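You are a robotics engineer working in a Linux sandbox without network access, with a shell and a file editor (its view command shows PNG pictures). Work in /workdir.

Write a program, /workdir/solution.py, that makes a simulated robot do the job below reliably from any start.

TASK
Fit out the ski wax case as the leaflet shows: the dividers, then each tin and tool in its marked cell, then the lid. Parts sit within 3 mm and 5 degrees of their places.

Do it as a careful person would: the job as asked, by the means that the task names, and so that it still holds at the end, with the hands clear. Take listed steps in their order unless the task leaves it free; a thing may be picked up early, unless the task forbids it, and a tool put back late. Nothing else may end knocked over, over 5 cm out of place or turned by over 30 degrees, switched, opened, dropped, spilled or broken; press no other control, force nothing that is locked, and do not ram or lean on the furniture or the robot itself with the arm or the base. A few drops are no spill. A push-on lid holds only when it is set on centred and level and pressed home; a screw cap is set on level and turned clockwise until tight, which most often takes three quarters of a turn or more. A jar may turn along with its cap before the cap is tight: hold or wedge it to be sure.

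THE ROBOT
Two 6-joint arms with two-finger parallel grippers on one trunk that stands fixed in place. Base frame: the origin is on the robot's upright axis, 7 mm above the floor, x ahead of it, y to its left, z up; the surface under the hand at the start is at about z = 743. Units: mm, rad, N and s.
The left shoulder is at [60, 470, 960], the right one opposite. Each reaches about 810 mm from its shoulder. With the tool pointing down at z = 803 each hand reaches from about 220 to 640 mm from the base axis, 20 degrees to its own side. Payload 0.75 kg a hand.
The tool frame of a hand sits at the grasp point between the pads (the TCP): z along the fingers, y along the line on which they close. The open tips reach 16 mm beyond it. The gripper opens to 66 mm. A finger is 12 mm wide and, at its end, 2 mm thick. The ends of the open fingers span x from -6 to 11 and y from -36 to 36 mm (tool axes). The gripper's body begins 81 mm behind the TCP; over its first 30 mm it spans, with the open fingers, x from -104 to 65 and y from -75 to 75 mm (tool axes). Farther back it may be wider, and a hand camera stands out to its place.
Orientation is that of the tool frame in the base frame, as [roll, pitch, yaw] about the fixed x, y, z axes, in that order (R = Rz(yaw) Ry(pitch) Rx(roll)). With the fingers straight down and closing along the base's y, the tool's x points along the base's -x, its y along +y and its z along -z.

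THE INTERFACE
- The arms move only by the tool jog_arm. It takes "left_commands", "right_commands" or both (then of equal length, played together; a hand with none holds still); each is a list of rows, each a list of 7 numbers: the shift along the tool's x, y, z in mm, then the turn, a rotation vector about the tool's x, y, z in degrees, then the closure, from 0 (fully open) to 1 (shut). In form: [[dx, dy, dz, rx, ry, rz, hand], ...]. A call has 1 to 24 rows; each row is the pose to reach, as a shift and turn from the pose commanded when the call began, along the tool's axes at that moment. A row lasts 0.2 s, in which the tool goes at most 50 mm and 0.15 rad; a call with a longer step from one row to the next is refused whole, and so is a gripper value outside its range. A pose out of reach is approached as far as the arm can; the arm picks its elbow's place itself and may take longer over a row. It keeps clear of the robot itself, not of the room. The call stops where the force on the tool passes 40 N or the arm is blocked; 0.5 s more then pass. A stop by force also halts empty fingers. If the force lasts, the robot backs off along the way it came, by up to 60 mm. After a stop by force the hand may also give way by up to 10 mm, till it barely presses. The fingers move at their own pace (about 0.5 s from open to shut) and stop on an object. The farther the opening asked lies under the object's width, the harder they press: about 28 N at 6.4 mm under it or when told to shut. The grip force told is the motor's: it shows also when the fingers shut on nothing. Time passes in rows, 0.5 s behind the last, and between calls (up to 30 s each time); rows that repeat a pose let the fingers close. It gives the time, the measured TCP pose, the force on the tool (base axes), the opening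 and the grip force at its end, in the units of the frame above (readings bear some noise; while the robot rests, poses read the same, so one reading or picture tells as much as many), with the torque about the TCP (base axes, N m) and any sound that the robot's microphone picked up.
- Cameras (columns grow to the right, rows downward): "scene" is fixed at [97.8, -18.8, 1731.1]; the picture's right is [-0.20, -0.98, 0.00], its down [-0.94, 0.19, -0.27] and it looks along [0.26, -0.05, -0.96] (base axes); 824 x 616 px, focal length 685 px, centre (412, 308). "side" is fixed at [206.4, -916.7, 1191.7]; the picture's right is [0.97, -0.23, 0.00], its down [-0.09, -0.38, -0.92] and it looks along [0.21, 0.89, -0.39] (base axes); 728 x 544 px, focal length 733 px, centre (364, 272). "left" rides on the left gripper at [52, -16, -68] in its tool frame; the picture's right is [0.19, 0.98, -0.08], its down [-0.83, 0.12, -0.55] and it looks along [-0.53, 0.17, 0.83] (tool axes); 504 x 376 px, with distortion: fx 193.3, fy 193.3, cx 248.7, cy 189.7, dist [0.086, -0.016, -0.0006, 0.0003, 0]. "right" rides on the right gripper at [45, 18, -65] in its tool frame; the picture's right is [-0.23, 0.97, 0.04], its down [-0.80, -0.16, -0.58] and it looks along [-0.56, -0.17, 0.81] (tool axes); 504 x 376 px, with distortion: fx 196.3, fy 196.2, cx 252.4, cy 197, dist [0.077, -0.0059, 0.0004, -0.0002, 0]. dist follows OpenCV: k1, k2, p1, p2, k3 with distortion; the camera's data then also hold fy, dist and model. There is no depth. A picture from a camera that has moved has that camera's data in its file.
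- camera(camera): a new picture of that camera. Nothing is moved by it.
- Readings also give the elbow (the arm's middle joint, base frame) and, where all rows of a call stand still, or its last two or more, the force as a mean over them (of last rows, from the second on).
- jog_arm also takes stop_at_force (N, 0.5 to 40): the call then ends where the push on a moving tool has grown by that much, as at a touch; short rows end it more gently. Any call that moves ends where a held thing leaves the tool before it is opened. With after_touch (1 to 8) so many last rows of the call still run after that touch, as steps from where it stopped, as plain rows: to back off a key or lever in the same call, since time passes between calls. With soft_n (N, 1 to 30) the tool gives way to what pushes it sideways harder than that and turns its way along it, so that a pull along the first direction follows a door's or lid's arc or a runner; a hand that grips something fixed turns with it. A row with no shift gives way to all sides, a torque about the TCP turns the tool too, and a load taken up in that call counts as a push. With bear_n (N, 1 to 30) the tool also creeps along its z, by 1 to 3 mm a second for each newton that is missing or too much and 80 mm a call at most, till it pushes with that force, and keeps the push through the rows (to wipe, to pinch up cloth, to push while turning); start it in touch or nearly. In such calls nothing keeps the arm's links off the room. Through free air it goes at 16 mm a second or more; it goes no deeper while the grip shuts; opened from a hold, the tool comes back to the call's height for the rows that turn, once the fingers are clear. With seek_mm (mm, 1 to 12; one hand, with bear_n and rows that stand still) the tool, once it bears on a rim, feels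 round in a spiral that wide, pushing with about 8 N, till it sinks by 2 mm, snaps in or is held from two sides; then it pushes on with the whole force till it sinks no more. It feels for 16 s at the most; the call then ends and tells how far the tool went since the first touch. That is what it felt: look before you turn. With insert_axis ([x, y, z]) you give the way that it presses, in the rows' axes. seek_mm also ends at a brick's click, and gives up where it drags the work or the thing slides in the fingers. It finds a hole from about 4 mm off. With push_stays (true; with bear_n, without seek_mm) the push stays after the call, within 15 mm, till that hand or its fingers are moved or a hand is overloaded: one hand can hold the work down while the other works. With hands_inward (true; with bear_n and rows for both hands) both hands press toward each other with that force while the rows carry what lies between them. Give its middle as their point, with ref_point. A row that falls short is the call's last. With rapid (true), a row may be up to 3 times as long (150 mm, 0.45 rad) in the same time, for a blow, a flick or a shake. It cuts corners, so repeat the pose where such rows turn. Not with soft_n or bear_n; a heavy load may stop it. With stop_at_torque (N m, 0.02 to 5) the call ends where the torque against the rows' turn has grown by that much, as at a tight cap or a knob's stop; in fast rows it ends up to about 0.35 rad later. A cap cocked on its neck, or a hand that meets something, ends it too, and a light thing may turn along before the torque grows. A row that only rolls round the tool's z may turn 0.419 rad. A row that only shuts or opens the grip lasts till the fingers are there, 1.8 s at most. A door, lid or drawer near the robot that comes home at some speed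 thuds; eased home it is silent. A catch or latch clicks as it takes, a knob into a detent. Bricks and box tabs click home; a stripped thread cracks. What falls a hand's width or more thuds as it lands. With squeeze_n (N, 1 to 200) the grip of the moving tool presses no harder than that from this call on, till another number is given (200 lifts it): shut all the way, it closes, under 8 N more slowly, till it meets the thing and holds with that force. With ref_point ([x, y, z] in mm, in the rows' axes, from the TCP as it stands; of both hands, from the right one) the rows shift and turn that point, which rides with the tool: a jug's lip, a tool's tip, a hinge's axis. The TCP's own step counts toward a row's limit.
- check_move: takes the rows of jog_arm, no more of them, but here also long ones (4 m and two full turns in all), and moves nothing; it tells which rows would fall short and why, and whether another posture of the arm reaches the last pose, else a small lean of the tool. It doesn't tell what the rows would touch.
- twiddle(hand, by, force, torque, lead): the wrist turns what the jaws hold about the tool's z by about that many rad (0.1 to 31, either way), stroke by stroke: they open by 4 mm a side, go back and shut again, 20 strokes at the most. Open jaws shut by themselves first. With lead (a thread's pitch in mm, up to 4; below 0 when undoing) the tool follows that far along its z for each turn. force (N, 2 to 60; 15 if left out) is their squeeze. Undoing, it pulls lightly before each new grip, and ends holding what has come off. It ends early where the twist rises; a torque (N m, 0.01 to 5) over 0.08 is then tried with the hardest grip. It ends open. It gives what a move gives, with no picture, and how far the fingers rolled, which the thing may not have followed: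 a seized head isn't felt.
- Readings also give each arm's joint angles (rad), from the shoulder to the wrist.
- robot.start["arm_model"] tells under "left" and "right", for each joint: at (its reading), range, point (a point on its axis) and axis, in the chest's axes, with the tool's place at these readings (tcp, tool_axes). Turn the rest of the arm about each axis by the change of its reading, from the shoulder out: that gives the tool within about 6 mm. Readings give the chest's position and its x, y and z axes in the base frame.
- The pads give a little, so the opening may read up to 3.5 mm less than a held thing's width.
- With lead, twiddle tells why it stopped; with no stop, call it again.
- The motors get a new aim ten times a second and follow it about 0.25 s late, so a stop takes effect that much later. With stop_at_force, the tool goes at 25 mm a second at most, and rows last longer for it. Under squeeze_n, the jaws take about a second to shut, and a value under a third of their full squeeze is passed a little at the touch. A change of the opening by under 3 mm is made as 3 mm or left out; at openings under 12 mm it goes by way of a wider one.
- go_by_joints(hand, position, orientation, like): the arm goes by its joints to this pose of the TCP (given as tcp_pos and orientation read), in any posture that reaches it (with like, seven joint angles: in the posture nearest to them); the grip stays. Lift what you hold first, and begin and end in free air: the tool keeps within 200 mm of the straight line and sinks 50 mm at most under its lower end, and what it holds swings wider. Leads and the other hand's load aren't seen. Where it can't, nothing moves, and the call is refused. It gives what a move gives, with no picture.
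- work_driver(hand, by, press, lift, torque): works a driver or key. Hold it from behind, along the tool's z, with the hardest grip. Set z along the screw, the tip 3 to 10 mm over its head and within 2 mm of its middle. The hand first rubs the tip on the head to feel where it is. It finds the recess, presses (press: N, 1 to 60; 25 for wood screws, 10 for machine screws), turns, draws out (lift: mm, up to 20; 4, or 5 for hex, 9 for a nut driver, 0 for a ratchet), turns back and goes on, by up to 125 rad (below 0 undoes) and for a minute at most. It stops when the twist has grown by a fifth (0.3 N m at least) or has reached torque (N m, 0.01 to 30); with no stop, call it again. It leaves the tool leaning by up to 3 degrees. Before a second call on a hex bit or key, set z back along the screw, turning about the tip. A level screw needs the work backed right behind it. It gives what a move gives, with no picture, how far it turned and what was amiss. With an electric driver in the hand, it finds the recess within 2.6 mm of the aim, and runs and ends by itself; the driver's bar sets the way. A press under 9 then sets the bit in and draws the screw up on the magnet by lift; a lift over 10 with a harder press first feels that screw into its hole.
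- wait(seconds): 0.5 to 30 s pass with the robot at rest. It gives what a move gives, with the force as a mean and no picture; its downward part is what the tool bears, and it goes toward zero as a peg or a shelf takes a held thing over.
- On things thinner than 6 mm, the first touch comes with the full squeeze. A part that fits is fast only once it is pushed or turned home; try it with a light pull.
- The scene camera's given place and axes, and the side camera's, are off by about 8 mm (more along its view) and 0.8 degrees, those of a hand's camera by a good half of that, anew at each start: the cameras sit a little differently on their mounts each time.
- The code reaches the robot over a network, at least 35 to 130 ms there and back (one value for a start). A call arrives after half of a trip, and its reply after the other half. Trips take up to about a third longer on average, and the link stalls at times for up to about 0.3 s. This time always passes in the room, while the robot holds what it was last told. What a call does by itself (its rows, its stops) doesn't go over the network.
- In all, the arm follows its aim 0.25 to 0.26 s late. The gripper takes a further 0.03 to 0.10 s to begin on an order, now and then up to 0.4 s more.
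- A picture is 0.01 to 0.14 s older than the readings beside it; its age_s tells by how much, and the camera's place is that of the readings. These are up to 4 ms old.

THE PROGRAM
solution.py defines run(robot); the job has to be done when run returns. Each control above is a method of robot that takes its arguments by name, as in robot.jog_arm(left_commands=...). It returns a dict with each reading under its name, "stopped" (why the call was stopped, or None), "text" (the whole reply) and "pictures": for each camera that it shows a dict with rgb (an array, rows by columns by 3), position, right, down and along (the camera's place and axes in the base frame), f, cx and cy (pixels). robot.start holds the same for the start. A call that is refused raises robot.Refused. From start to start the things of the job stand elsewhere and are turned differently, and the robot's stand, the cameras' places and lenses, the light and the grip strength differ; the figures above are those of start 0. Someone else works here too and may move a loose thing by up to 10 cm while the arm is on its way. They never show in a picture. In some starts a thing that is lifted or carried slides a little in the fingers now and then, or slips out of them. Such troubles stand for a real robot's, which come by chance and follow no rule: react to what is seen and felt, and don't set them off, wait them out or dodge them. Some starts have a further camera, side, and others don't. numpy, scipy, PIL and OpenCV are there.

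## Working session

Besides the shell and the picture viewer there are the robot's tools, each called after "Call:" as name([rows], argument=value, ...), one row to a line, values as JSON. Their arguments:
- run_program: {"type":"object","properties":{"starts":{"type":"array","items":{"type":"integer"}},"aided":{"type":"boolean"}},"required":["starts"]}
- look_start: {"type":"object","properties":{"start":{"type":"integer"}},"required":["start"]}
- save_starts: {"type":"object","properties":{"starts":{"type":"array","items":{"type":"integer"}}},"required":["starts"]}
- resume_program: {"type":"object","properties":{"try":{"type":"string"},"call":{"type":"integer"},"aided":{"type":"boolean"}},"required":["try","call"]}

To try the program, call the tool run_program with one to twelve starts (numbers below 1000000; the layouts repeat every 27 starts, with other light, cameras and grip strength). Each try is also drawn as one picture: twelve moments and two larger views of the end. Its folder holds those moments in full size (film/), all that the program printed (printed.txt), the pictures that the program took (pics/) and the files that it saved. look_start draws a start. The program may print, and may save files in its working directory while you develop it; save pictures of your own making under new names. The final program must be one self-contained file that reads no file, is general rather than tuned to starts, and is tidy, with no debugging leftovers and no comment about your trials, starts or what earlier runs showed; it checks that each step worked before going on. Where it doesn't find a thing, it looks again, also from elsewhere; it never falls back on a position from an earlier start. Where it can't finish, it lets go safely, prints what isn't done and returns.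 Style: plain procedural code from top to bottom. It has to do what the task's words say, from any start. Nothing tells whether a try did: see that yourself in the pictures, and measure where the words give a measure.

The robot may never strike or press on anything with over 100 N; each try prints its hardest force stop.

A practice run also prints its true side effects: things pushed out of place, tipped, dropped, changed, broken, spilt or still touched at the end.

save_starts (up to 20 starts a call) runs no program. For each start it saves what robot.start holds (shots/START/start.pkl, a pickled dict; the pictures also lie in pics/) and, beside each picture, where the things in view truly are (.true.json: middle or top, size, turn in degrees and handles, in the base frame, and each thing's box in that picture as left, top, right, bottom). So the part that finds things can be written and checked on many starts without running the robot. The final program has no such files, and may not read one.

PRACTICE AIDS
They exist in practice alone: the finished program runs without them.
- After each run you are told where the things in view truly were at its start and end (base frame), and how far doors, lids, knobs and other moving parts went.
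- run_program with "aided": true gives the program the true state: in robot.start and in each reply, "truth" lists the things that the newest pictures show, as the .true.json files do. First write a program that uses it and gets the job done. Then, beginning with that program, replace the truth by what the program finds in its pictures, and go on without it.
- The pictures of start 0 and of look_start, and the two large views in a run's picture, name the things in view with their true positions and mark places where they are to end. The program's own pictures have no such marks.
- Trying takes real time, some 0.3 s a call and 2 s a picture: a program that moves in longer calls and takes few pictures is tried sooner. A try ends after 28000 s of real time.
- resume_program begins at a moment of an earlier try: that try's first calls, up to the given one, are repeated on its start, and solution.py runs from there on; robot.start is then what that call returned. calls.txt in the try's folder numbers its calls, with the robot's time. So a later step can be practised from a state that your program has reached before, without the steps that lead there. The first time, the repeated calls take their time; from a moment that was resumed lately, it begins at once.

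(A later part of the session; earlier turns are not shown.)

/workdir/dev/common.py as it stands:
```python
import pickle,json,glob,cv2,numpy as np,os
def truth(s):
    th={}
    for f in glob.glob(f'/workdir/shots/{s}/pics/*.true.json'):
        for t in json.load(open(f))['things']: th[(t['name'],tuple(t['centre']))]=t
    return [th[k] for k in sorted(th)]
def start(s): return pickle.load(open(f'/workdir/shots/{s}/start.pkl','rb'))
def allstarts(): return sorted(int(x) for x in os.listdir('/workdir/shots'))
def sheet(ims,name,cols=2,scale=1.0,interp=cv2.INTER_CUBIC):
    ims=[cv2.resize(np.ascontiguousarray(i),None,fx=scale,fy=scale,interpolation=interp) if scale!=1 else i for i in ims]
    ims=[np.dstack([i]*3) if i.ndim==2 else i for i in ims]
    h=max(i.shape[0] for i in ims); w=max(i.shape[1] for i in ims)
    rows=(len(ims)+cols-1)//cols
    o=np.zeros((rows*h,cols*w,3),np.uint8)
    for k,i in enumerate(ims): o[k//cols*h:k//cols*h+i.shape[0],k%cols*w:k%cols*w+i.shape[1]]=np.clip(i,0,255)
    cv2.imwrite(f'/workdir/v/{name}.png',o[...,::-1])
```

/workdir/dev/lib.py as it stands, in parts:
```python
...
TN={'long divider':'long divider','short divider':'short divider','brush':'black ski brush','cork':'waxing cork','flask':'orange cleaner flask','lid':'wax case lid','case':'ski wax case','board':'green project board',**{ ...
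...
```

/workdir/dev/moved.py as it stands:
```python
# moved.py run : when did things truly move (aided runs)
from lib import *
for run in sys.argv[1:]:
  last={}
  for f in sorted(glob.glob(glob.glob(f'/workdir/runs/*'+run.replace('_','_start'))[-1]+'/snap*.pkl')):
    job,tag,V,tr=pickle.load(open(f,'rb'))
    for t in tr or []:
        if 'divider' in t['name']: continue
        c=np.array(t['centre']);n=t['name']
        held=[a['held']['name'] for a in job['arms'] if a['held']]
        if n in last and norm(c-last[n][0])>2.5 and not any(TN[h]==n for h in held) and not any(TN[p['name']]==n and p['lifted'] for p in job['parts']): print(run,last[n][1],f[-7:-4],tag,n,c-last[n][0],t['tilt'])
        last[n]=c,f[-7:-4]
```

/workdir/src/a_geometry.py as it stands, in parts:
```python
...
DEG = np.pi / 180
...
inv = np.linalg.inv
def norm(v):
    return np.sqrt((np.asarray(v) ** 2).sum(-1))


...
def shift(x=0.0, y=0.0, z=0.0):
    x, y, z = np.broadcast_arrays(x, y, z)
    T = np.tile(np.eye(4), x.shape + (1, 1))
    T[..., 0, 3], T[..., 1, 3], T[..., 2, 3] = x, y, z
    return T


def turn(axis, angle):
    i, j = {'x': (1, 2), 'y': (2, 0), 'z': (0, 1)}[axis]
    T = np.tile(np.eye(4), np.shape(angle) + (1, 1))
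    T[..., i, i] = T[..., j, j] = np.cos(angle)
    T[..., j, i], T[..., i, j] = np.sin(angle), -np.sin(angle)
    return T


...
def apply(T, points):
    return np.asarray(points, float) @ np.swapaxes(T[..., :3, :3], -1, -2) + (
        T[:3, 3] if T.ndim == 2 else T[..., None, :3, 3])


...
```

Call:
run_program(starts=[0,17,13,21,5,8], aided=true)

```text
start 0: the program ran to its end; ended at 1106 s after 685 calls; force stops 0; side effects: none; picture: runs/014_start0/film.png
truly, at the start (base frame, mm): long divider middle [324.0, 127.0, 764.0], turned 82.0 degrees; short divider middle [385.0, 117.0, 764.0], turned 85.0 degrees; long divider middle [361.0, 117.0, 764.0], turned 90.0 degrees; short divider middle [450.0, 117.0, 764.0], turned 90.0 degrees; white wax tin middle [497.0, 18.0, 778.0], turned 168.0 degrees; green wax tin middle [644.0, 135.0, 770.0], turned -119.0 degrees; blue wax tin middle [577.0, 172.0, 778.0], turned -75.0 degrees; purple wax tin middle [563.0, 17.0, 778.0], turned 110.0 degrees; red wax tin middle [555.0, 113.0, 778.0], turned 141.0 degrees; yellow wax tin middle [487.0, 126.0, 778.0], turned 169.0 degrees; waxing cork middle [548.0, -63.0, 776.0], turned -90.0 degrees; black ski brush middle [547.0, -172.0, 776.0], turned -90.0 degrees; orange cleaner flask middle [312.0, -429.0, 778.0], turned 101.0 degrees; wax case lid middle [454.0, -386.0, 795.0], turned 0.0 degrees; ski wax case middle [399.0, -116.0, 767.0], turned -90.0 degrees; green project board middle [434.0, -116.0, 752.0], turned -90.0 degrees
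truly, at the end (base frame, mm): long divider middle [383.0, -121.0, 770.0], turned -87.0 degrees; short divider middle [403.0, -78.0, 770.0], turned 3.0 degrees; long divider middle [427.0, -119.0, 770.0], turned -87.0 degrees; short divider middle [405.0, -123.0, 770.0], turned 3.0 degrees; white wax tin middle [447.0, -55.0, 784.0], turned 154.0 degrees; green wax tin middle [403.0, -58.0, 784.0], turned -77.0 degrees; blue wax tin middle [358.0, -57.0, 784.0], turned -81.0 degrees; purple wax tin middle [448.0, -100.0, 784.0], turned 54.0 degrees; red wax tin middle [403.0, -101.0, 784.0], turned 131.0 degrees; yellow wax tin middle [359.0, -104.0, 784.0], turned 82.0 degrees; waxing cork middle [454.0, -162.0, 782.0], turned -87.0 degrees; black ski brush middle [365.0, -167.0, 782.0], turned -87.0 degrees; orange cleaner flask middle [407.0, -165.0, 784.0], turned 93.0 degrees; wax case lid middle [406.0, -119.0, 801.0], turned 93.0 degrees
The case is fitted out and closed.

start 17: the program ran to its end; ended at 1081 s after 671 calls; force stops 0; side effects: none; picture: runs/014_start17/film.png
truly, at the start (base frame, mm): long divider middle [365.0, 221.0, 762.0], turned 103.0 degrees; short divider middle [448.0, 241.0, 762.0], turned 103.0 degrees; long divider middle [407.0, 231.0, 762.0], turned 103.0 degrees; short divider middle [473.0, 251.0, 762.0], turned 108.0 degrees; white wax tin middle [604.0, 187.0, 776.0], turned -97.0 degrees; green wax tin middle [644.0, 314.0, 768.0], turned -46.0 degrees; blue wax tin middle [579.0, 271.0, 776.0], turned 11.0 degrees; purple wax tin middle [545.0, 309.0, 776.0], turned -124.0 degrees; red wax tin middle [557.0, 173.0, 776.0], turned -109.0 degrees; yellow wax tin middle [511.0, 265.0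, 776.0], turned 173.0 degrees; waxing cork middle [622.0, 107.0, 774.0], turned -77.0 degrees; black ski brush middle [646.0, 6.0, 774.0], turned -77.0 degrees; orange cleaner flask middle [463.0, -228.0, 776.0], turned 35.0 degrees; wax case lid middle [628.0, -224.0, 792.0], turned -179.0 degrees; ski wax case middle [496.0, 23.0, 765.0], turned -77.0 degrees; green project board middle [528.0, 31.0, 750.0], turned -77.0 degrees
truly, at the end (base frame, mm): long divider middle [482.0, 5.0, 768.0], turned -77.0 degrees; short divider middle [504.0, 7.0, 768.0], turned 13.0 degrees; long divider middle [524.0, 15.0, 768.0], turned -77.0 degrees; short divider middle [494.0, 49.0, 768.0], turned 13.0 degrees; white wax tin middle [532.0, 78.0, 781.0], turned -140.0 degrees; green wax tin middle [489.0, 70.0, 781.0], turned -94.0 degrees; blue wax tin middle [446.0, 61.0, 781.0], turned 7.0 degrees; purple wax tin middle [543.0, 37.0, 781.0], turned -66.0 degrees; red wax tin middle [497.0, 29.0, 781.0], turned -122.0 degrees; yellow wax tin middle [458.0, 18.0, 781.0], turned -7.0 degrees; waxing cork middle [555.0, -22.0, 779.0], turned -77.0 degrees; black ski brush middle [473.0, -43.0, 779.0], turned 103.0 degrees; orange cleaner flask middle [514.0, -30.0, 782.0], turned 103.0 degrees; wax case lid middle [504.0, 10.0, 797.0], turned -77.0 degrees
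The case is fitted out and closed.

start 13: the program ran to its end; ended at 1070 s after 595 calls; force stops 0; side effects: none; picture: runs/014_start13/film.png
truly, at the start (base frame, mm): long divider middle [336.0, 224.0, 773.0], turned 99.0 degrees; short divider middle [424.0, 237.0, 773.0], turned 99.0 degrees; long divider middle [380.0, 231.0, 773.0], turned 99.0 degrees; short divider middle [453.0, 243.0, 773.0], turned 96.0 degrees; white wax tin middle [516.0, 186.0, 787.0], turned 14.0 degrees; green wax tin middle [520.0, 234.0, 787.0], turned 56.0 degrees; blue wax tin middle [660.0, 301.0, 779.0], turned 95.0 degrees; purple wax tin middle [586.0, 319.0, 787.0], turned 45.0 degrees; red wax tin middle [567.0, 270.0, 787.0], turned 59.0 degrees; yellow wax tin middle [524.0, 299.0, 787.0], turned -121.0 degrees; waxing cork middle [592.0, 83.0, 785.0], turned -81.0 degrees; black ski brush middle [608.0, -24.0, 785.0], turned -81.0 degrees; orange cleaner flask middle [415.0, -311.0, 788.0], turned 70.0 degrees; wax case lid middle [565.0, -249.0, 804.0], turned 13.0 degrees; ski wax case middle [454.0, 7.0, 776.0], turned -81.0 degrees; green project board middle [488.0, 12.0, 761.0], turned -81.0 degrees
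truly, at the end (base frame, mm): long divider middle [431.0, 5.0, 779.0], turned -81.0 degrees; short divider middle [453.0, 5.0, 779.0], turned 9.0 degrees; long divider middle [475.0, 12.0, 779.0], turned -81.0 degrees; short divider middle [446.0, 50.0, 779.0], turned 9.0 degrees; white wax tin middle [487.0, 78.0, 793.0], turned 39.0 degrees; green wax tin middle [443.0, 70.0, 793.0], turned 7.0 degrees; blue wax tin middle [399.0, 64.0, 793.0], turned -179.0 degrees; purple wax tin middle [492.0, 35.0, 793.0], turned 70.0 degrees; red wax tin middle [450.0, 27.0, 793.0], turned 144.0 degrees; yellow wax tin middle [406.0, 20.0, 793.0], turned -49.0 degrees; waxing cork middle [504.0, -29.0, 791.0], turned -82.0 degrees; black ski brush middle [608.0, -24.0, 785.0], turned -81.0 degrees; orange cleaner flask middle [415.0, -311.0, 788.0], turned 70.0 degrees; wax case lid middle [565.0, -249.0, 804.0], turned 13.0 degrees
Not in place: brush, flask, lid.

start 21: the program ran to its end; ended at 1046 s after 652 calls; force stops 0; side effects: none; picture: runs/014_start21/film.png
truly, at the start (base frame, mm): long divider middle [280.0, 189.0, 771.0], turned 120.0 degrees; short divider middle [353.0, 232.0, 771.0], turned 120.0 degrees; long divider middle [317.0, 211.0, 771.0], turned 120.0 degrees; short divider middle [374.0, 250.0, 771.0], turned 121.0 degrees; white wax tin middle [454.0, 290.0, 785.0], turned -138.0 degrees; green wax tin middle [520.0, 257.0, 785.0], turned 17.0 degrees; blue wax tin middle [519.0, 380.0, 768.0], turned 125.0 degrees; purple wax tin middle [392.0, 323.0, 785.0], turned -92.0 degrees; red wax tin middle [569.0, 381.0, 777.0], turned 125.0 degrees; yellow wax tin middle [447.0, 228.0, 785.0], turned -24.0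 degrees; waxing cork middle [556.0, 154.0, 783.0], turned -60.0 degrees; black ski brush middle [608.0, 64.0, 783.0], turned -60.0 degrees; orange cleaner flask middle [511.0, -274.0, 785.0], turned 27.0 degrees; wax case lid middle [653.0, -201.0, 801.0], turned -44.0 degrees; ski wax case middle [460.0, 38.0, 774.0], turned -60.0 degrees; green project board middle [488.0, 55.0, 760.0], turned -60.0 degrees
truly, at the end (base frame, mm): long divider middle [442.0, 26.0, 777.0], turned -60.0 degrees; short divider middle [441.0, 71.0, 777.0], turned -150.0 degrees; long divider middle [479.0, 47.0, 777.0], turned -60.0 degrees; short divider middle [462.0, 35.0, 777.0], turned 30.0 degrees; white wax tin middle [468.0, 111.0, 790.0], turned -139.0 degrees; green wax tin middle [429.0, 89.0, 790.0], turned 52.0 degrees; blue wax tin middle [393.0, 66.0, 790.0], turned 156.0 degrees; purple wax tin middle [490.0, 74.0, 790.0], turned -124.0 degrees; red wax tin middle [452.0, 52.0, 790.0], turned -162.0 degrees; yellow wax tin middle [416.0, 32.0, 790.0], turned 168.0 degrees; waxing cork middle [519.0, 21.0, 788.0], turned -60.0 degrees; black ski brush middle [447.0, -21.0, 788.0], turned -60.0 degrees; orange cleaner flask middle [482.0, 0.0, 791.0], turned -61.0 degrees; wax case lid middle [461.0, 38.0, 806.0], turned -60.0 degrees
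The case is fitted out and closed.

start 5: the program ran to its end; ended at 1116 s after 685 calls; force stops 0; side effects: none; picture: runs/014_start5/film.png
truly, at the start (base frame, mm): long divider middle [334.0, 104.0, 769.0], turned 80.0 degrees; short divider middle [418.0, 89.0, 768.0], turned 64.0 degrees; long divider middle [359.0, 108.0, 769.0], turned 81.0 degrees; short divider middle [460.0, 81.0, 768.0], turned 80.0 degrees; white wax tin middle [625.0, 67.0, 774.0], turned -108.0 degrees; green wax tin middle [561.0, 22.0, 782.0], turned -43.0 degrees; blue wax tin middle [553.0, 111.0, 782.0], turned -170.0 degrees; purple wax tin middle [687.0, 68.0, 774.0], turned 119.0 degrees; red wax tin middle [496.0, 27.0, 782.0], turned 125.0 degrees; yellow wax tin middle [533.0, 66.0, 782.0], turned -114.0 degrees; waxing cork middle [524.0, -104.0, 780.0], turned -100.0 degrees; black ski brush middle [506.0, -207.0, 780.0], turned -100.0 degrees; orange cleaner flask middle [257.0, -368.0, 782.0], turned -46.0 degrees; wax case lid middle [387.0, -362.0, 798.0], turned 94.0 degrees; ski wax case middle [374.0, -131.0, 771.0], turned -100.0 degrees; green project board middle [407.0, -137.0, 757.0], turned -100.0 degrees
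truly, at the end (base frame, mm): long divider middle [364.0, -132.0, 774.0], turned -101.0 degrees; short divider middle [384.0, -139.0, 774.0], turned -11.0 degrees; long divider middle [405.0, -140.0, 774.0], turned -101.0 degrees; short divider middle [392.0, -97.0, 774.0], turned 169.0 degrees; white wax tin middle [438.0, -84.0, 788.0], turned -119.0 degrees; green wax tin middle [395.0, -75.0, 788.0], turned -40.0 degrees; blue wax tin middle [354.0, -67.0, 788.0], turned -165.0 degrees; purple wax tin middle [432.0, -126.0, 788.0], turned 111.0 degrees; red wax tin middle [388.0, -119.0, 788.0], turned 172.0 degrees; yellow wax tin middle [346.0, -108.0, 788.0], turned -141.0 degrees; waxing cork middle [419.0, -187.0, 786.0], turned -100.0 degrees; black ski brush middle [336.0, -171.0, 786.0], turned -101.0 degrees; orange cleaner flask middle [377.0, -179.0, 788.0], turned -101.0 degrees; wax case lid middle [385.0, -137.0, 804.0], turned 79.0 degrees
The case is fitted out and closed.

start 8: the program ran to its end; ended at 1146 s after 713 calls; force stops 0; side effects: none; picture: runs/014_start8/film.png
truly, at the start (base frame, mm): long divider middle [322.0, 21.0, 769.0], turned 86.0 degrees; short divider middle [422.0, 24.0, 769.0], turned 88.0 degrees; long divider middle [348.0, 33.0, 769.0], turned 84.0 degrees; short divider middle [452.0, 13.0, 769.0], turned -94.0 degrees; white wax tin middle [571.0, -69.0, 783.0], turned -47.0 degrees; green wax tin middle [568.0, 52.0, 783.0], turned -65.0 degrees; blue wax tin middle [506.0, -69.0, 783.0], turned -25.0 degrees; purple wax tin middle [689.0, 60.0, 775.0], turned -105.0 degrees; red wax tin middle [483.0, -13.0, 783.0], turned -127.0 degrees; yellow wax tin middle [513.0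, 70.0, 783.0], turned 151.0 degrees; waxing cork middle [536.0, -166.0, 781.0], turned -94.0 degrees; black ski brush middle [530.0, -271.0, 781.0], turned -94.0 degrees; orange cleaner flask middle [251.0, -444.0, 782.0], turned -1.0 degrees; wax case lid middle [441.0, -439.0, 799.0], turned -108.0 degrees; ski wax case middle [389.0, -209.0, 772.0], turned -94.0 degrees; green project board middle [423.0, -211.0, 757.0], turned -94.0 degrees
truly, at the end (base frame, mm): long divider middle [373.0, -207.0, 775.0], turned -94.0 degrees; short divider middle [397.0, -169.0, 775.0], turned 176.0 degrees; long divider middle [415.0, -210.0, 775.0], turned -94.0 degrees; short divider middle [394.0, -211.0, 775.0], turned 176.0 degrees; white wax tin middle [442.0, -150.0, 789.0], turned -9.0 degrees; green wax tin middle [398.0, -147.0, 789.0], turned -102.0 degrees; blue wax tin middle [356.0, -143.0, 789.0], turned -49.0 degrees; purple wax tin middle [439.0, -194.0, 789.0], turned -95.0 degrees; red wax tin middle [395.0, -191.0, 789.0], turned -86.0 degrees; yellow wax tin middle [352.0, -187.0, 789.0], turned 118.0 degrees; waxing cork middle [434.0, -255.0, 787.0], turned -93.0 degrees; black ski brush middle [349.0, -248.0, 787.0], turned -95.0 degrees; orange cleaner flask middle [392.0, -251.0, 789.0], turned 85.0 degrees; wax case lid middle [395.0, -210.0, 805.0], turned -94.0 degrees; ski wax case middle [394.0, -209.0, 772.0], turned -94.0 degrees
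The case is fitted out and closed.
```

```bash
cd /workdir; cp -r src src_v3; cd dev; python sm.py 014; python moved.py 014 | cut -c1-200| head -30; grep -h "^TEXT" ../runs/014*/log.txt | sort | uniq -c | cut -c1-200
```

```text
0: <TEXT><TEXT>cal19/0.58 lon<stuck>{0,-0,-14°} lon sho sho* sho whi gre<STOPPED><TEXT><LOST> gre?#55 blu gre pur red yel cor bru fla{-1,-0,20°}{1,0,-14°}~~ lid{-0,5,1°} | 1106s 22min
5: <TEXT><TEXT>cal20/0.85 lon lon sho~~ sho{2,4,-3°}{0,-0,-5°}~~ whi{-3,4,1°} gre blu red yel pur*(12) pur cor{0,3,-2°} bru fla lid | 1115s 23min
8: <TEXT><TEXT>cal20/0.78 lon lon sho sho whi gre<stuck> blu{-1,-3,-1°} red yel* yel pur*(11)?#85 pur*(12)?#88 pur*(14){-4,0,0°} pur cor bru fla!NOCASE#123 fla{0,-0,-5°} lid~ | 1145s 23min
13: <TEXT><TEXT>cal20/0.43 MISSING#1 lon lon sho sho~ whi gre blu pur red yel cor bru?#96 bru?#98 bru?#100 bru bru?#105 bru?#108 bru?#110 bru?#112 bru?#115 bru?#118 bru?#120 bru(10)?#123 | 1070s 22min
17: <TEXT><TEXT>cal20/0.71 lon lon sho sho~~ whi gre blu pur red yel cor bru*(20){3,2,12°} bru{3,5,-8°}{-3,-5,1°}~ fla!NOCASE#114 fla lid<stuck>~ | 1080s 22min
21: <TEXT><TEXT>cal19/0.57 lon lon sho sho whi gre blu*(11) blu pur red yel cor bru fla{-1,-0,4°}{2,-1,-5°} lid<stuck><stuck>~ | 1046s 21min
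      4 TEXT left joints allow a turn about the tool's z of: [5.411, -0.524]
      1 TEXT left joints allow a turn about the tool's z of: [5.411, -0.698]
      1 TEXT left joints allow a turn about the tool's z of: [5.585, -0.524]
      3 TEXT right joints allow a turn about the tool's z of: [4.363, -1.571]
      1 TEXT right joints allow a turn about the tool's z of: [5.236, -0.698]
      1 TEXT right joints allow a turn about the tool's z of: [5.236, -0.873]
      1 TEXT right joints allow a turn about the tool's z of: [5.411, -0.524]
      1 TEXT stopped in row 5 (left hand): the held thing left the tool; the commanded pose is now the measured one
Traceback (most recent call last):
  File "/workdir/dev/moved.py", line 5, in <module>
    for f in sorted(glob.glob(glob.glob(f'/workdir/runs/*'+run.replace('_','_start'))[-1]+'/snap*.pkl')):
                              ~~~~~~~~~~~~~~~~~~~~~~~~~~~~~~~~~~~~~~~~~~~~~~~~~~~~~~~^^^^
IndexError: list index out of range
```

View /workdir/runs/014_start0/film.png

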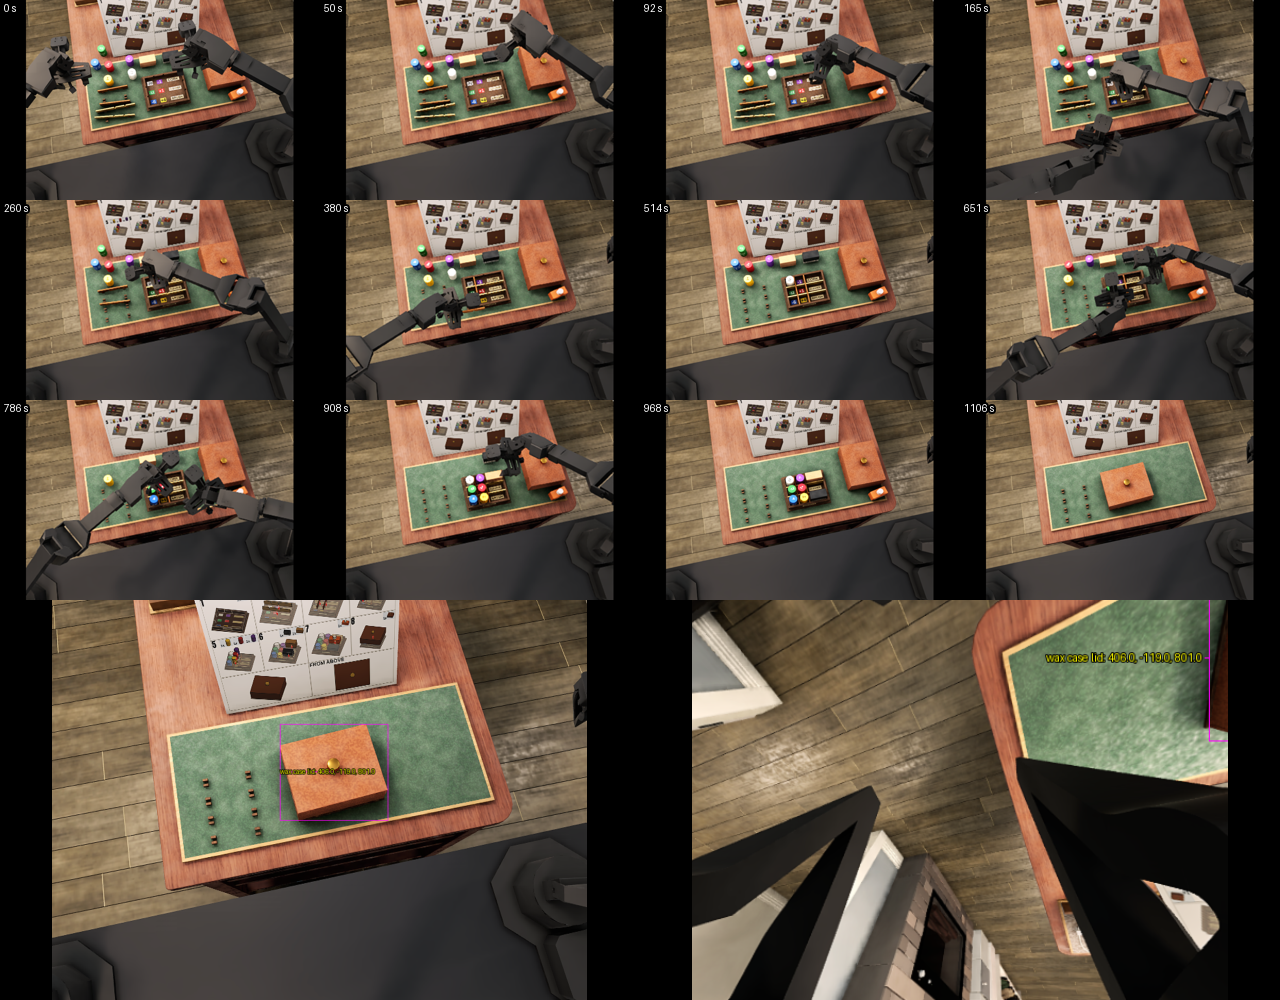

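```bash
cd /workdir/dev; cat moved.py; cat lib.py | cut -c1-220; python - <<'E'
import pickle
j,tag,V,tr=pickle.load(open('/workdir/runs/014_start0/snap110.pkl','rb'))
print(tag)
for t in tr:
    if t['name'] in('ski wax case','red wax tin','wax case lid'): print(t)
E
```

```text
# moved.py run : when did things truly move (aided runs)
from lib import *
for run in sys.argv[1:]:
  last={}
  for f in sorted(glob.glob(glob.glob(f'/workdir/runs/*'+run.replace('_','_start'))[-1]+'/snap*.pkl')):
    job,tag,V,tr=pickle.load(open(f,'rb'))
    for t in tr or []:
        if 'divider' in t['name']: continue
        c=np.array(t['centre']);n=t['name']
        held=[a['held']['name'] for a in job['arms'] if a['held']]
        if n in last and norm(c-last[n][0])>2.5 and not any(TN[h]==n for h in held) and not any(TN[p['name']]==n and p['lifted'] for p in job['parts']): print(run,last[n][1],f[-7:-4],tag,n,c-last[n][0],t['tilt'])
        last[n]=c,f[-7:-4]
import glob,sys,time
from common import *
for f in sorted(glob.glob('/workdir/src/[a-y]_*.py')): exec(compile(open(f).read(),f,'exec'))
np.set_printoptions(suppress=True,precision=3,linewidth=200)
def draw(view,things,sc=2,crop=None,col=(0,255,255)):
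    im=cv2.resize(view['rgb'].astype('u1'),None,fx=sc,fy=sc,interpolation=cv2.INTER_CUBIC)
    for t in things:
        _,px,n,_=visible_edges(view,t,[o for o in things if o is not t])
        for p,m in zip((px+.5)*sc-.5,n):
            d=m[::-1]*[1,-1]*1.5;cv2.line(im,((p-d)*16).astype(int),((p+d)*16).astype(int),t.get('col',col),1,cv2.LINE_AA,4)
    if crop is not None:
        c=(project(view,np.array(crop[0],float))*sc).astype(int);w,h=crop[1:];im=np.pad(im,((h,h),(w,w),(0,0)));c=np.clip(c,0,[im.shape[1]-2*w,im.shape[0]-2*h]);im=im[c[1]+h//2:c[1]+h//2+h,c[0]+w//2:c[0]+w//2+w]
    return im
def loadpic(f):
    c=json.load(open(f[:-3]+'json'));c['rgb']=cv2.imread(f)[...,::-1].copy();return c
TN={'long divider':'long divider','short divider':'short divider','brush':'black ski brush','cork':'waxing cork','flask':'orange cleaner flask','lid':'wax case lid','case':'ski wax case','board':'green project board',**{
def loadjob(s):
    job,v,hv=pickle.load(open(f"/workdir/dev/job{s}.pkl","rb"));upg(job)
    for w in hv+[v]: w['rgb']=w['rgb'].astype('f')
    return job,v,hv
def trueposes(job,tr):
    tt=lambda t:shift(*t['centre'])@turn('z',t['yaw']*DEG)
    A=job['case']['T']@inv(tt([t for t in tr if t['name']=='ski wax case'][0]))
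    return {n:[(A@tt(t),t['tilt']) for t in tr if t['name']==m] for n,m in TN.items()}
def setup_true(s):
    job,v,hv=loadjob(s);P=trueposes(job,truth(s))
    for p in job['parts']: p['T'],p['tilt']=P[p['name']].pop()
    al=job['parts']+[job['case'],job['board']]
    for p in job['parts']:
        p['T0']=p['T'];p['T']=fit(hv+[v],p,[o for o in al if o is not p],[2,2,.3,.002,.002,.02])
    return job,v,hv
def _f(a):
    if isinstance(a,(float,np.floating)): return '%.2f'%a
    if isinstance(a,np.ndarray) and a.ndim==1: return '['+' '.join('%.1f'%x for x in a)+']'
    if isinstance(a,(list,tuple)): return '('+' '.join(map(_f,a))+')'
    return str(a)
def note(*a): print(*map(_f,a))
def snap(*a): pass
def loadsnap(run,n):
    job,tag,V,tr=pickle.load(open(glob.glob(f'/workdir/runs/*{run}')[-1]+f'/snap{n:03d}.pkl','rb'));upg(job);job["truth"]=tr
    for v in V: v['rgb']=cv2.imdecode(v['rgb'],1).astype('f');v['free']=cv2.imdecode(v['free'],0)
    return job,tag,V
def upg(job):
    if 'stands' not in job:
        job['stands']=dict(kind='stands',T=job['board']['T']@shift(*np.multiply([-235,-52.5,8.5],job['scale'])))
        job['leaflet']['T']=job['leaflet']['T']@shift(z=-13)
    job.setdefault('trunk',dict(kind='trunk',T=shift(z=-105)))
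    if not job.get('worker'): job['worker']=job['arms'][0]
    for p in job['parts']: p.setdefault('setbacks',0)
    set_scale(job,job['scale'])
def why(job,th):
    G,w,gc=grasps(job,th)
    for nm,T in (('start',th['T']),('seat',seat(job,th))):
        tools=(T@symmetries(th))[:,None]@G
        for arm in job['arms']:
            c=posture_cost(arm,tools);idx=np.argwhere(c<np.inf);best=None
            for s,k in idx:
                pts,m=hand_points(w[k]+6);P=apply(tools[s,k],pts)
                r={o.get('name',o['kind']):(depth_outside(o['shape'],apply(inv(o['T']),P))-m).min() for o in others_than(job,th)+[job['board'],job['stands'],job['leaflet'],job['trunk'],dict(th,T=T,name='self')]}
                n=min(r,key=r.get)
                if not best or r[n]>best[0]: best=(r[n],n,np.arccos(-G[k][2,2])/DEG,(G[k]@PAD)[:3,3],c[s,k])
            note('   ',th['name'],nm,arm['name'],len(idx),best)
insert brush
{'name': 'red wax tin', 'centre': [397.0, -97.0, 784.0], 'size': [36.0, 36.0, 53.0], 'yaw': 128.0, 'tilt': 0, 'foot_top_z': [757.0, 810.0]}
{'name': 'wax case lid', 'centre': [454.0, -386.0, 795.0], 'size': [197.0, 159.0, 87.0], 'yaw': 0.0, 'tilt': 0, 'foot_top_z': [751.0, 838.0]}
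{'name': 'ski wax case', 'centre': [398.0, -116.0, 767.0], 'size': [201.0, 162.0, 32.0], 'yaw': -90.0, 'tilt': 0, 'foot_top_z': [751.0, 783.0]}
```

```bash
cd /workdir/dev; cat > score.py <<'E'
# score.py RUN : true case moves, others' moves, and seat errors before the lid (aided runs)
from lib import *
for d in sorted(glob.glob(f'/workdir/runs/{sys.argv[1]}_start*'),key=lambda d:int(d.split('start')[1])):
    last=None;o=[];err={};L={};mv=[]
    for f in sorted(glob.glob(d+'/snap*.pkl')):
        job,tag,V,tr=pickle.load(open(f,'rb'));c=[t for t in tr or [] if t['name']=='ski wax case']
        for t in tr or []:
            n=t['name'];x=np.array(t['centre'])
            if 'divider' not in n and 'ski wax case'!=n and n in L and norm(x-L[n])>2.5 and not any(TN[p['name']]==n and p['lifted'] for p in job['parts']): mv.append('%s#%s:%.0f/%d°'%(n[:6],f[-7:-4],norm(x-L[n]),t['tilt']))
            L[n]=x
        if not c: continue
        c=c[0];p=np.r_[c['centre'][:2],c['yaw']]
        if last is None: last=p
        if norm(p-last)>2: o.append('#%s %s %s'%(f[-7:-4],tag[:10],(p-last).astype(int)));last=p
        C=shift(*c['centre'])@turn('z',c['yaw']*DEG);k=c['size'][0]/203
        for q in job['parts']:
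            if q['seated']:
                e=[apply(inv(C),t['centre'])[:2]-np.multiply(q['cell'],k) for t in tr if t['name']==TN[q['name']]]
                if e and min(map(norm,e))<20: err[q['name'][:3]+str(q['cell'])]=min(e,key=norm)
    print(d.split('start')[1],'case:',*o,'| moved:',*mv,'\n    ',' '.join('%s%.1f'%(n[:3],norm(e)) for n,e in err.items()))
E
python score.py 014; sed -n '/^PLAN (flask/,$p' ../runs/014_start0/log.txt | grep -v "side\|move\|line_up" | cut -c1-130
```

```text
0 case: #118 insert fla [ 6 -4  3] | moved: 
     lon0.3 lon0.3 sho0.5 sho0.2 whi1.4 blu1.8 gre2.2 pur1.7 red1.0 yel1.1 cor2.2 bru2.2 fla0.6 lid1.4
5 case: #015 insert lon [2 2 0] #026 insert sho [ 2 -1  0] #027 insert sho [ 2 -3 -1] #028 insert sho [ 3 -4  0] | moved: 
     lon1.0 lon0.1 sho0.4 sho0.6 whi0.3 gre1.1 blu0.7 red1.3 yel1.7 pur2.5 cor1.4 bru2.5 fla1.5 lid1.4
8 case: #138 insert lid [5 0 0] | moved: red wa#032:4/0° 
     lon0.7 lon0.8 sho0.3 sho0.9 whi0.6 gre0.4 blu1.4 red0.8 yel0.4 pur0.9 cor0.2 bru1.6 fla1.5 lid1.4
13 case: #035 insert sho [-1  2  0] | moved: 
     lon0.5 lon0.5 sho1.2 sho0.5 whi0.3 gre0.8 blu0.3 pur2.1 red0.0 yel0.2 cor0.3
17 case: #007 insert lon [ 2 -1  0] #024 insert sho [ 2 -3  0] #035 insert sho [ 2 -2  0] #037 insert sho [ 0 -6  0] #038 placed sho [ 2 -2  0] | moved: 
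     lon1.2 lon0.9 sho1.0 sho0.7 whi1.4 gre1.2 blu2.7 pur1.6 red3.0 yel0.5 cor0.3 bru2.0 fla1.7 lid0.0
21 case: | moved: purple#029:64/0° 
     lon0.8 lon0.7 sho0.3 sho0.6 whi0.7 gre1.7 blu2.6 pur1.5 red0.9 yel0.9 cor0.5 bru1.5 fla0.4 lid1.0
PLAN (flask right 0.14 1 34.83 7.50 0.00 [0.0 0.0 17.3])
  refine flask 0.81 0.95 0.92 [0.6 2.7 -1.2] -1.50
  refine lid 0.71 0.84 0.80 [1.9 0.9 -2.0] -3.03
#113 c599 t972 pick flask True
  refine flask 0.86 0.91 0.86 [0.0 -0.0 -0.0] -1.47
#114 c601 t974 last look True
  gripped 22.60 24.83 [-0.8 0.8 -0.5 -0.0 0.0 0.0]
  aim_camera left [-97.5 168.9 121.9] 2.30
  track_case True 0.49 [-0.9 0.5 0.0 0.0 0.0 -0.2]
  track_case False 0.64 [-0.2 0.5 0.0 0.0 0.0 0.1]
  held (0.46 0.43 0.16 0.34 0.34 0.34 0.17) [-0.4 -0.1 -0.1 0.1 -0.1 0.3] 22.60
#115 c609 t989 insert flask 75 0
  stage 75 71.85 [2.9 -1.5 71.7 0.1 -0.2 -0.2] [-3.9 -4.1 -1.9]
  track_case True 0.41 [-1.1 1.2 0.0 0.0 0.0 0.7]
  track_case False 0.68 [-0.1 0.4 0.0 0.0 0.0 0.1]
  held (0.65 0.61) [0.1 -0.0 0.1 0.1 -0.4 0.0] 22.60
#116 c612 t993 insert flask 36.82 0
  stage 36.82 34.99 [-0.9 -1.2 34.9 0.4 -0.0 0.4] [1.1 1.6 0.3]
  track_case True 0.54 [-0.8 3.8 0.0 0.0 0.0 1.5]
  held (0.40 0.33 0.24 0.28 0.25 0.43 0.26) [-1.2 0.4 -0.0 -0.1 19.5 0.3] 22.60
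#117 c615 t996 insert flask 19.32 0
  stage 19.32 27.81 [0.3 -10.1 20.2 -19.5 0.4 -2.0] [1.5 0.5 2.0]
  track_case True 0 [0.0 -0.0 0.0 0.0 0.0 -0.0]
  track_case False 0.66 [4.9 3.2 0.0 0.0 0.0 1.6]
  held (0.39 0.62) [0.7 0.1 0.1 -0.1 -14.3 0.3] 22.60
#118 c619 t1000 insert flask 19.32 0.50
  stage 19.32 33.16 [-7.6 1.7 26.9 15.1 0.8 -1.6] [1.1 -1.1 10.9]
  track_case True 0.43 [-1.1 0.1 0.0 0.0 0.0 0.1]
  track_case False 0.69 [0.0 0.1 0.0 0.0 0.0 0.1]
  held (0.76 0.75) [0.5 0.1 -0.1 -0.2 -0.9 0.7] 22.90
#119 c623 t1008 insert flask 19.32 1.00
  stage 19.32 19.38 [-0.3 0.0 18.9 0.9 0.3 -0.5] [-1.9 -2.0 1.4]
  track_case True 0.79 [-0.3 -0.6 0.0 0.0 0.0 -0.1]
  held (0.60 0.59) [-0.3 -0.2 -0.5 0.0 -0.0 0.1] 22.60
#120 c626 t1011 insert flask -3 0
  stage -3 -0.31 [0.8 1.0 -0.4 -0.0 0.1 -0.1] [0.6 0.3 3.7]
  track_case True 0.49 [-0.8 0.3 0.0 0.0 0.0 -0.1]
  track_case False 0.66 [0.4 0.6 0.0 0.0 0.0 0.2]
#121 c633 t1017 placed flask True (0.78 0.71) [0.5 0.8 -0.6 1.1 -0.1 -0.3]
find_case 0.65 [-0.1 0.8 0.0 0.0 0.0 0.0]
#122 c638 t1029 survey (0.57)
PLAN (lid right 0.02 1 35.82 0.00 0.00 [0.0 0.0 33.7])
  refine lid 0.69 0.93 0.87 [-2.0 0.5 1.1] -1.80
#123 c642 t1035 pick lid True
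  refine lid 0.61 0.89 0.79 [-0.0 -0.0 0.0] -1.69
#124 c644 t1037 last look True
  gripped 25.70 25.82 [-0.2 1.1 -1.0 0.0 -0.0 0.0]
  aim_camera left [-205.6 118.7 148.4] 4.57
  track_case False 0.68 [0.0 0.9 0.0 0.0 0.0 0.6]
  held (0.65 0.57) [-0.3 0.3 1.4 0.5 0.1 1.6] 25.70
#125 c652 t1054 insert lid 75 0
  stage 75 71.12 [1.0 -3.2 69.8 0.2 -0.6 -2.2] [-4.9 -4.9 -2.0]
  track_case False 0.76 [0.3 0.5 0.0 0.0 0.0 -0.3]
  held (0.50 0.62) [-0.0 -0.1 4.9 -0.2 0.1 1.2] 25.70
#126 c655 t1059 insert lid 36.82 0
  stage 36.82 30.05 [-0.2 -0.8 29.0 -0.6 -0.1 -1.0] [0.5 0.0 -0.1]
  track_case False 0.79 [0.0 0.1 0.0 0.0 0.0 0.1]
  held (0.74 0.70) [-0.2 -0.1 0.4 -0.1 -0.0 0.1] 25.70
#127 c668 t1081 insert lid 19.32 0
  stage 19.32 16.89 [-0.7 0.2 16.4 -0.1 0.2 -0.1] [0.6 1.6 0.6]
  track_case False 0.70 [-0.0 0.2 0.0 0.0 0.0 -0.0]
  held (0.71 0.66) [0.1 -0.0 0.1 -0.0 -0.4 -0.0] 25.70
#128 c671 t1085 insert lid 4.89 0
  stage 4.89 2.74 [0.9 -0.2 2.5 -0.1 0.1 -0.0] [0.3 0.1 -0.1]
  track_case False 0.71 [0.0 0.0 0.0 0.0 0.0 0.1]
  held (0.70 0.66) [-0.1 -0.0 0.1 -0.2 -0.0 0.1] 25.70
#129 c674 t1087 insert lid -3 0
  stage -3 -0.57 [-1.0 -0.0 -0.7 -0.0 0.1 -0.1] [-0.2 -0.6 14.5]
  track_case False 0.72 [-0.1 -0.1 0.0 0.0 0.0 -0.0]
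#130 c681 t1094 placed lid True (0.74 0.75) [-0.9 -0.1 -0.4 0.2 0.1 -0.1]
END 685 1106.00 1369.34 54.27
```

```bash
cd /workdir/dev; cat show.py; python show.py 014_0:116,117 014_17:114 -s 1.2
```

```text
# show.py run:n,n,n ... [-raw] [-s scale] : overlay sheet -> v/a.png
from lib import *
ims=[];A=sys.argv[1:];sc=float(A[A.index('-s')+1]) if '-s' in A else 1
for a in A:
    if ':' not in a: continue
    run,ns=a.split(':')
    for n in ns.split(','):
        job,tag,V=loadsnap(run.replace('_','_start'),int(n))
        for v in V:
            im=draw(v,[] if '-raw' in A else others_than(job,None),sc,(job['board']['T'][:3,3],int(504*sc),int(376*sc)) if v['dist'] is None else None)
            ims.append(cv2.putText(np.ascontiguousarray(im),f'{run}:{n} {tag}',(5,im.shape[0]-8),0,.5,(255,255,0),1))
sheet(ims,'a',min(len(ims),int(3.1/sc)))
```

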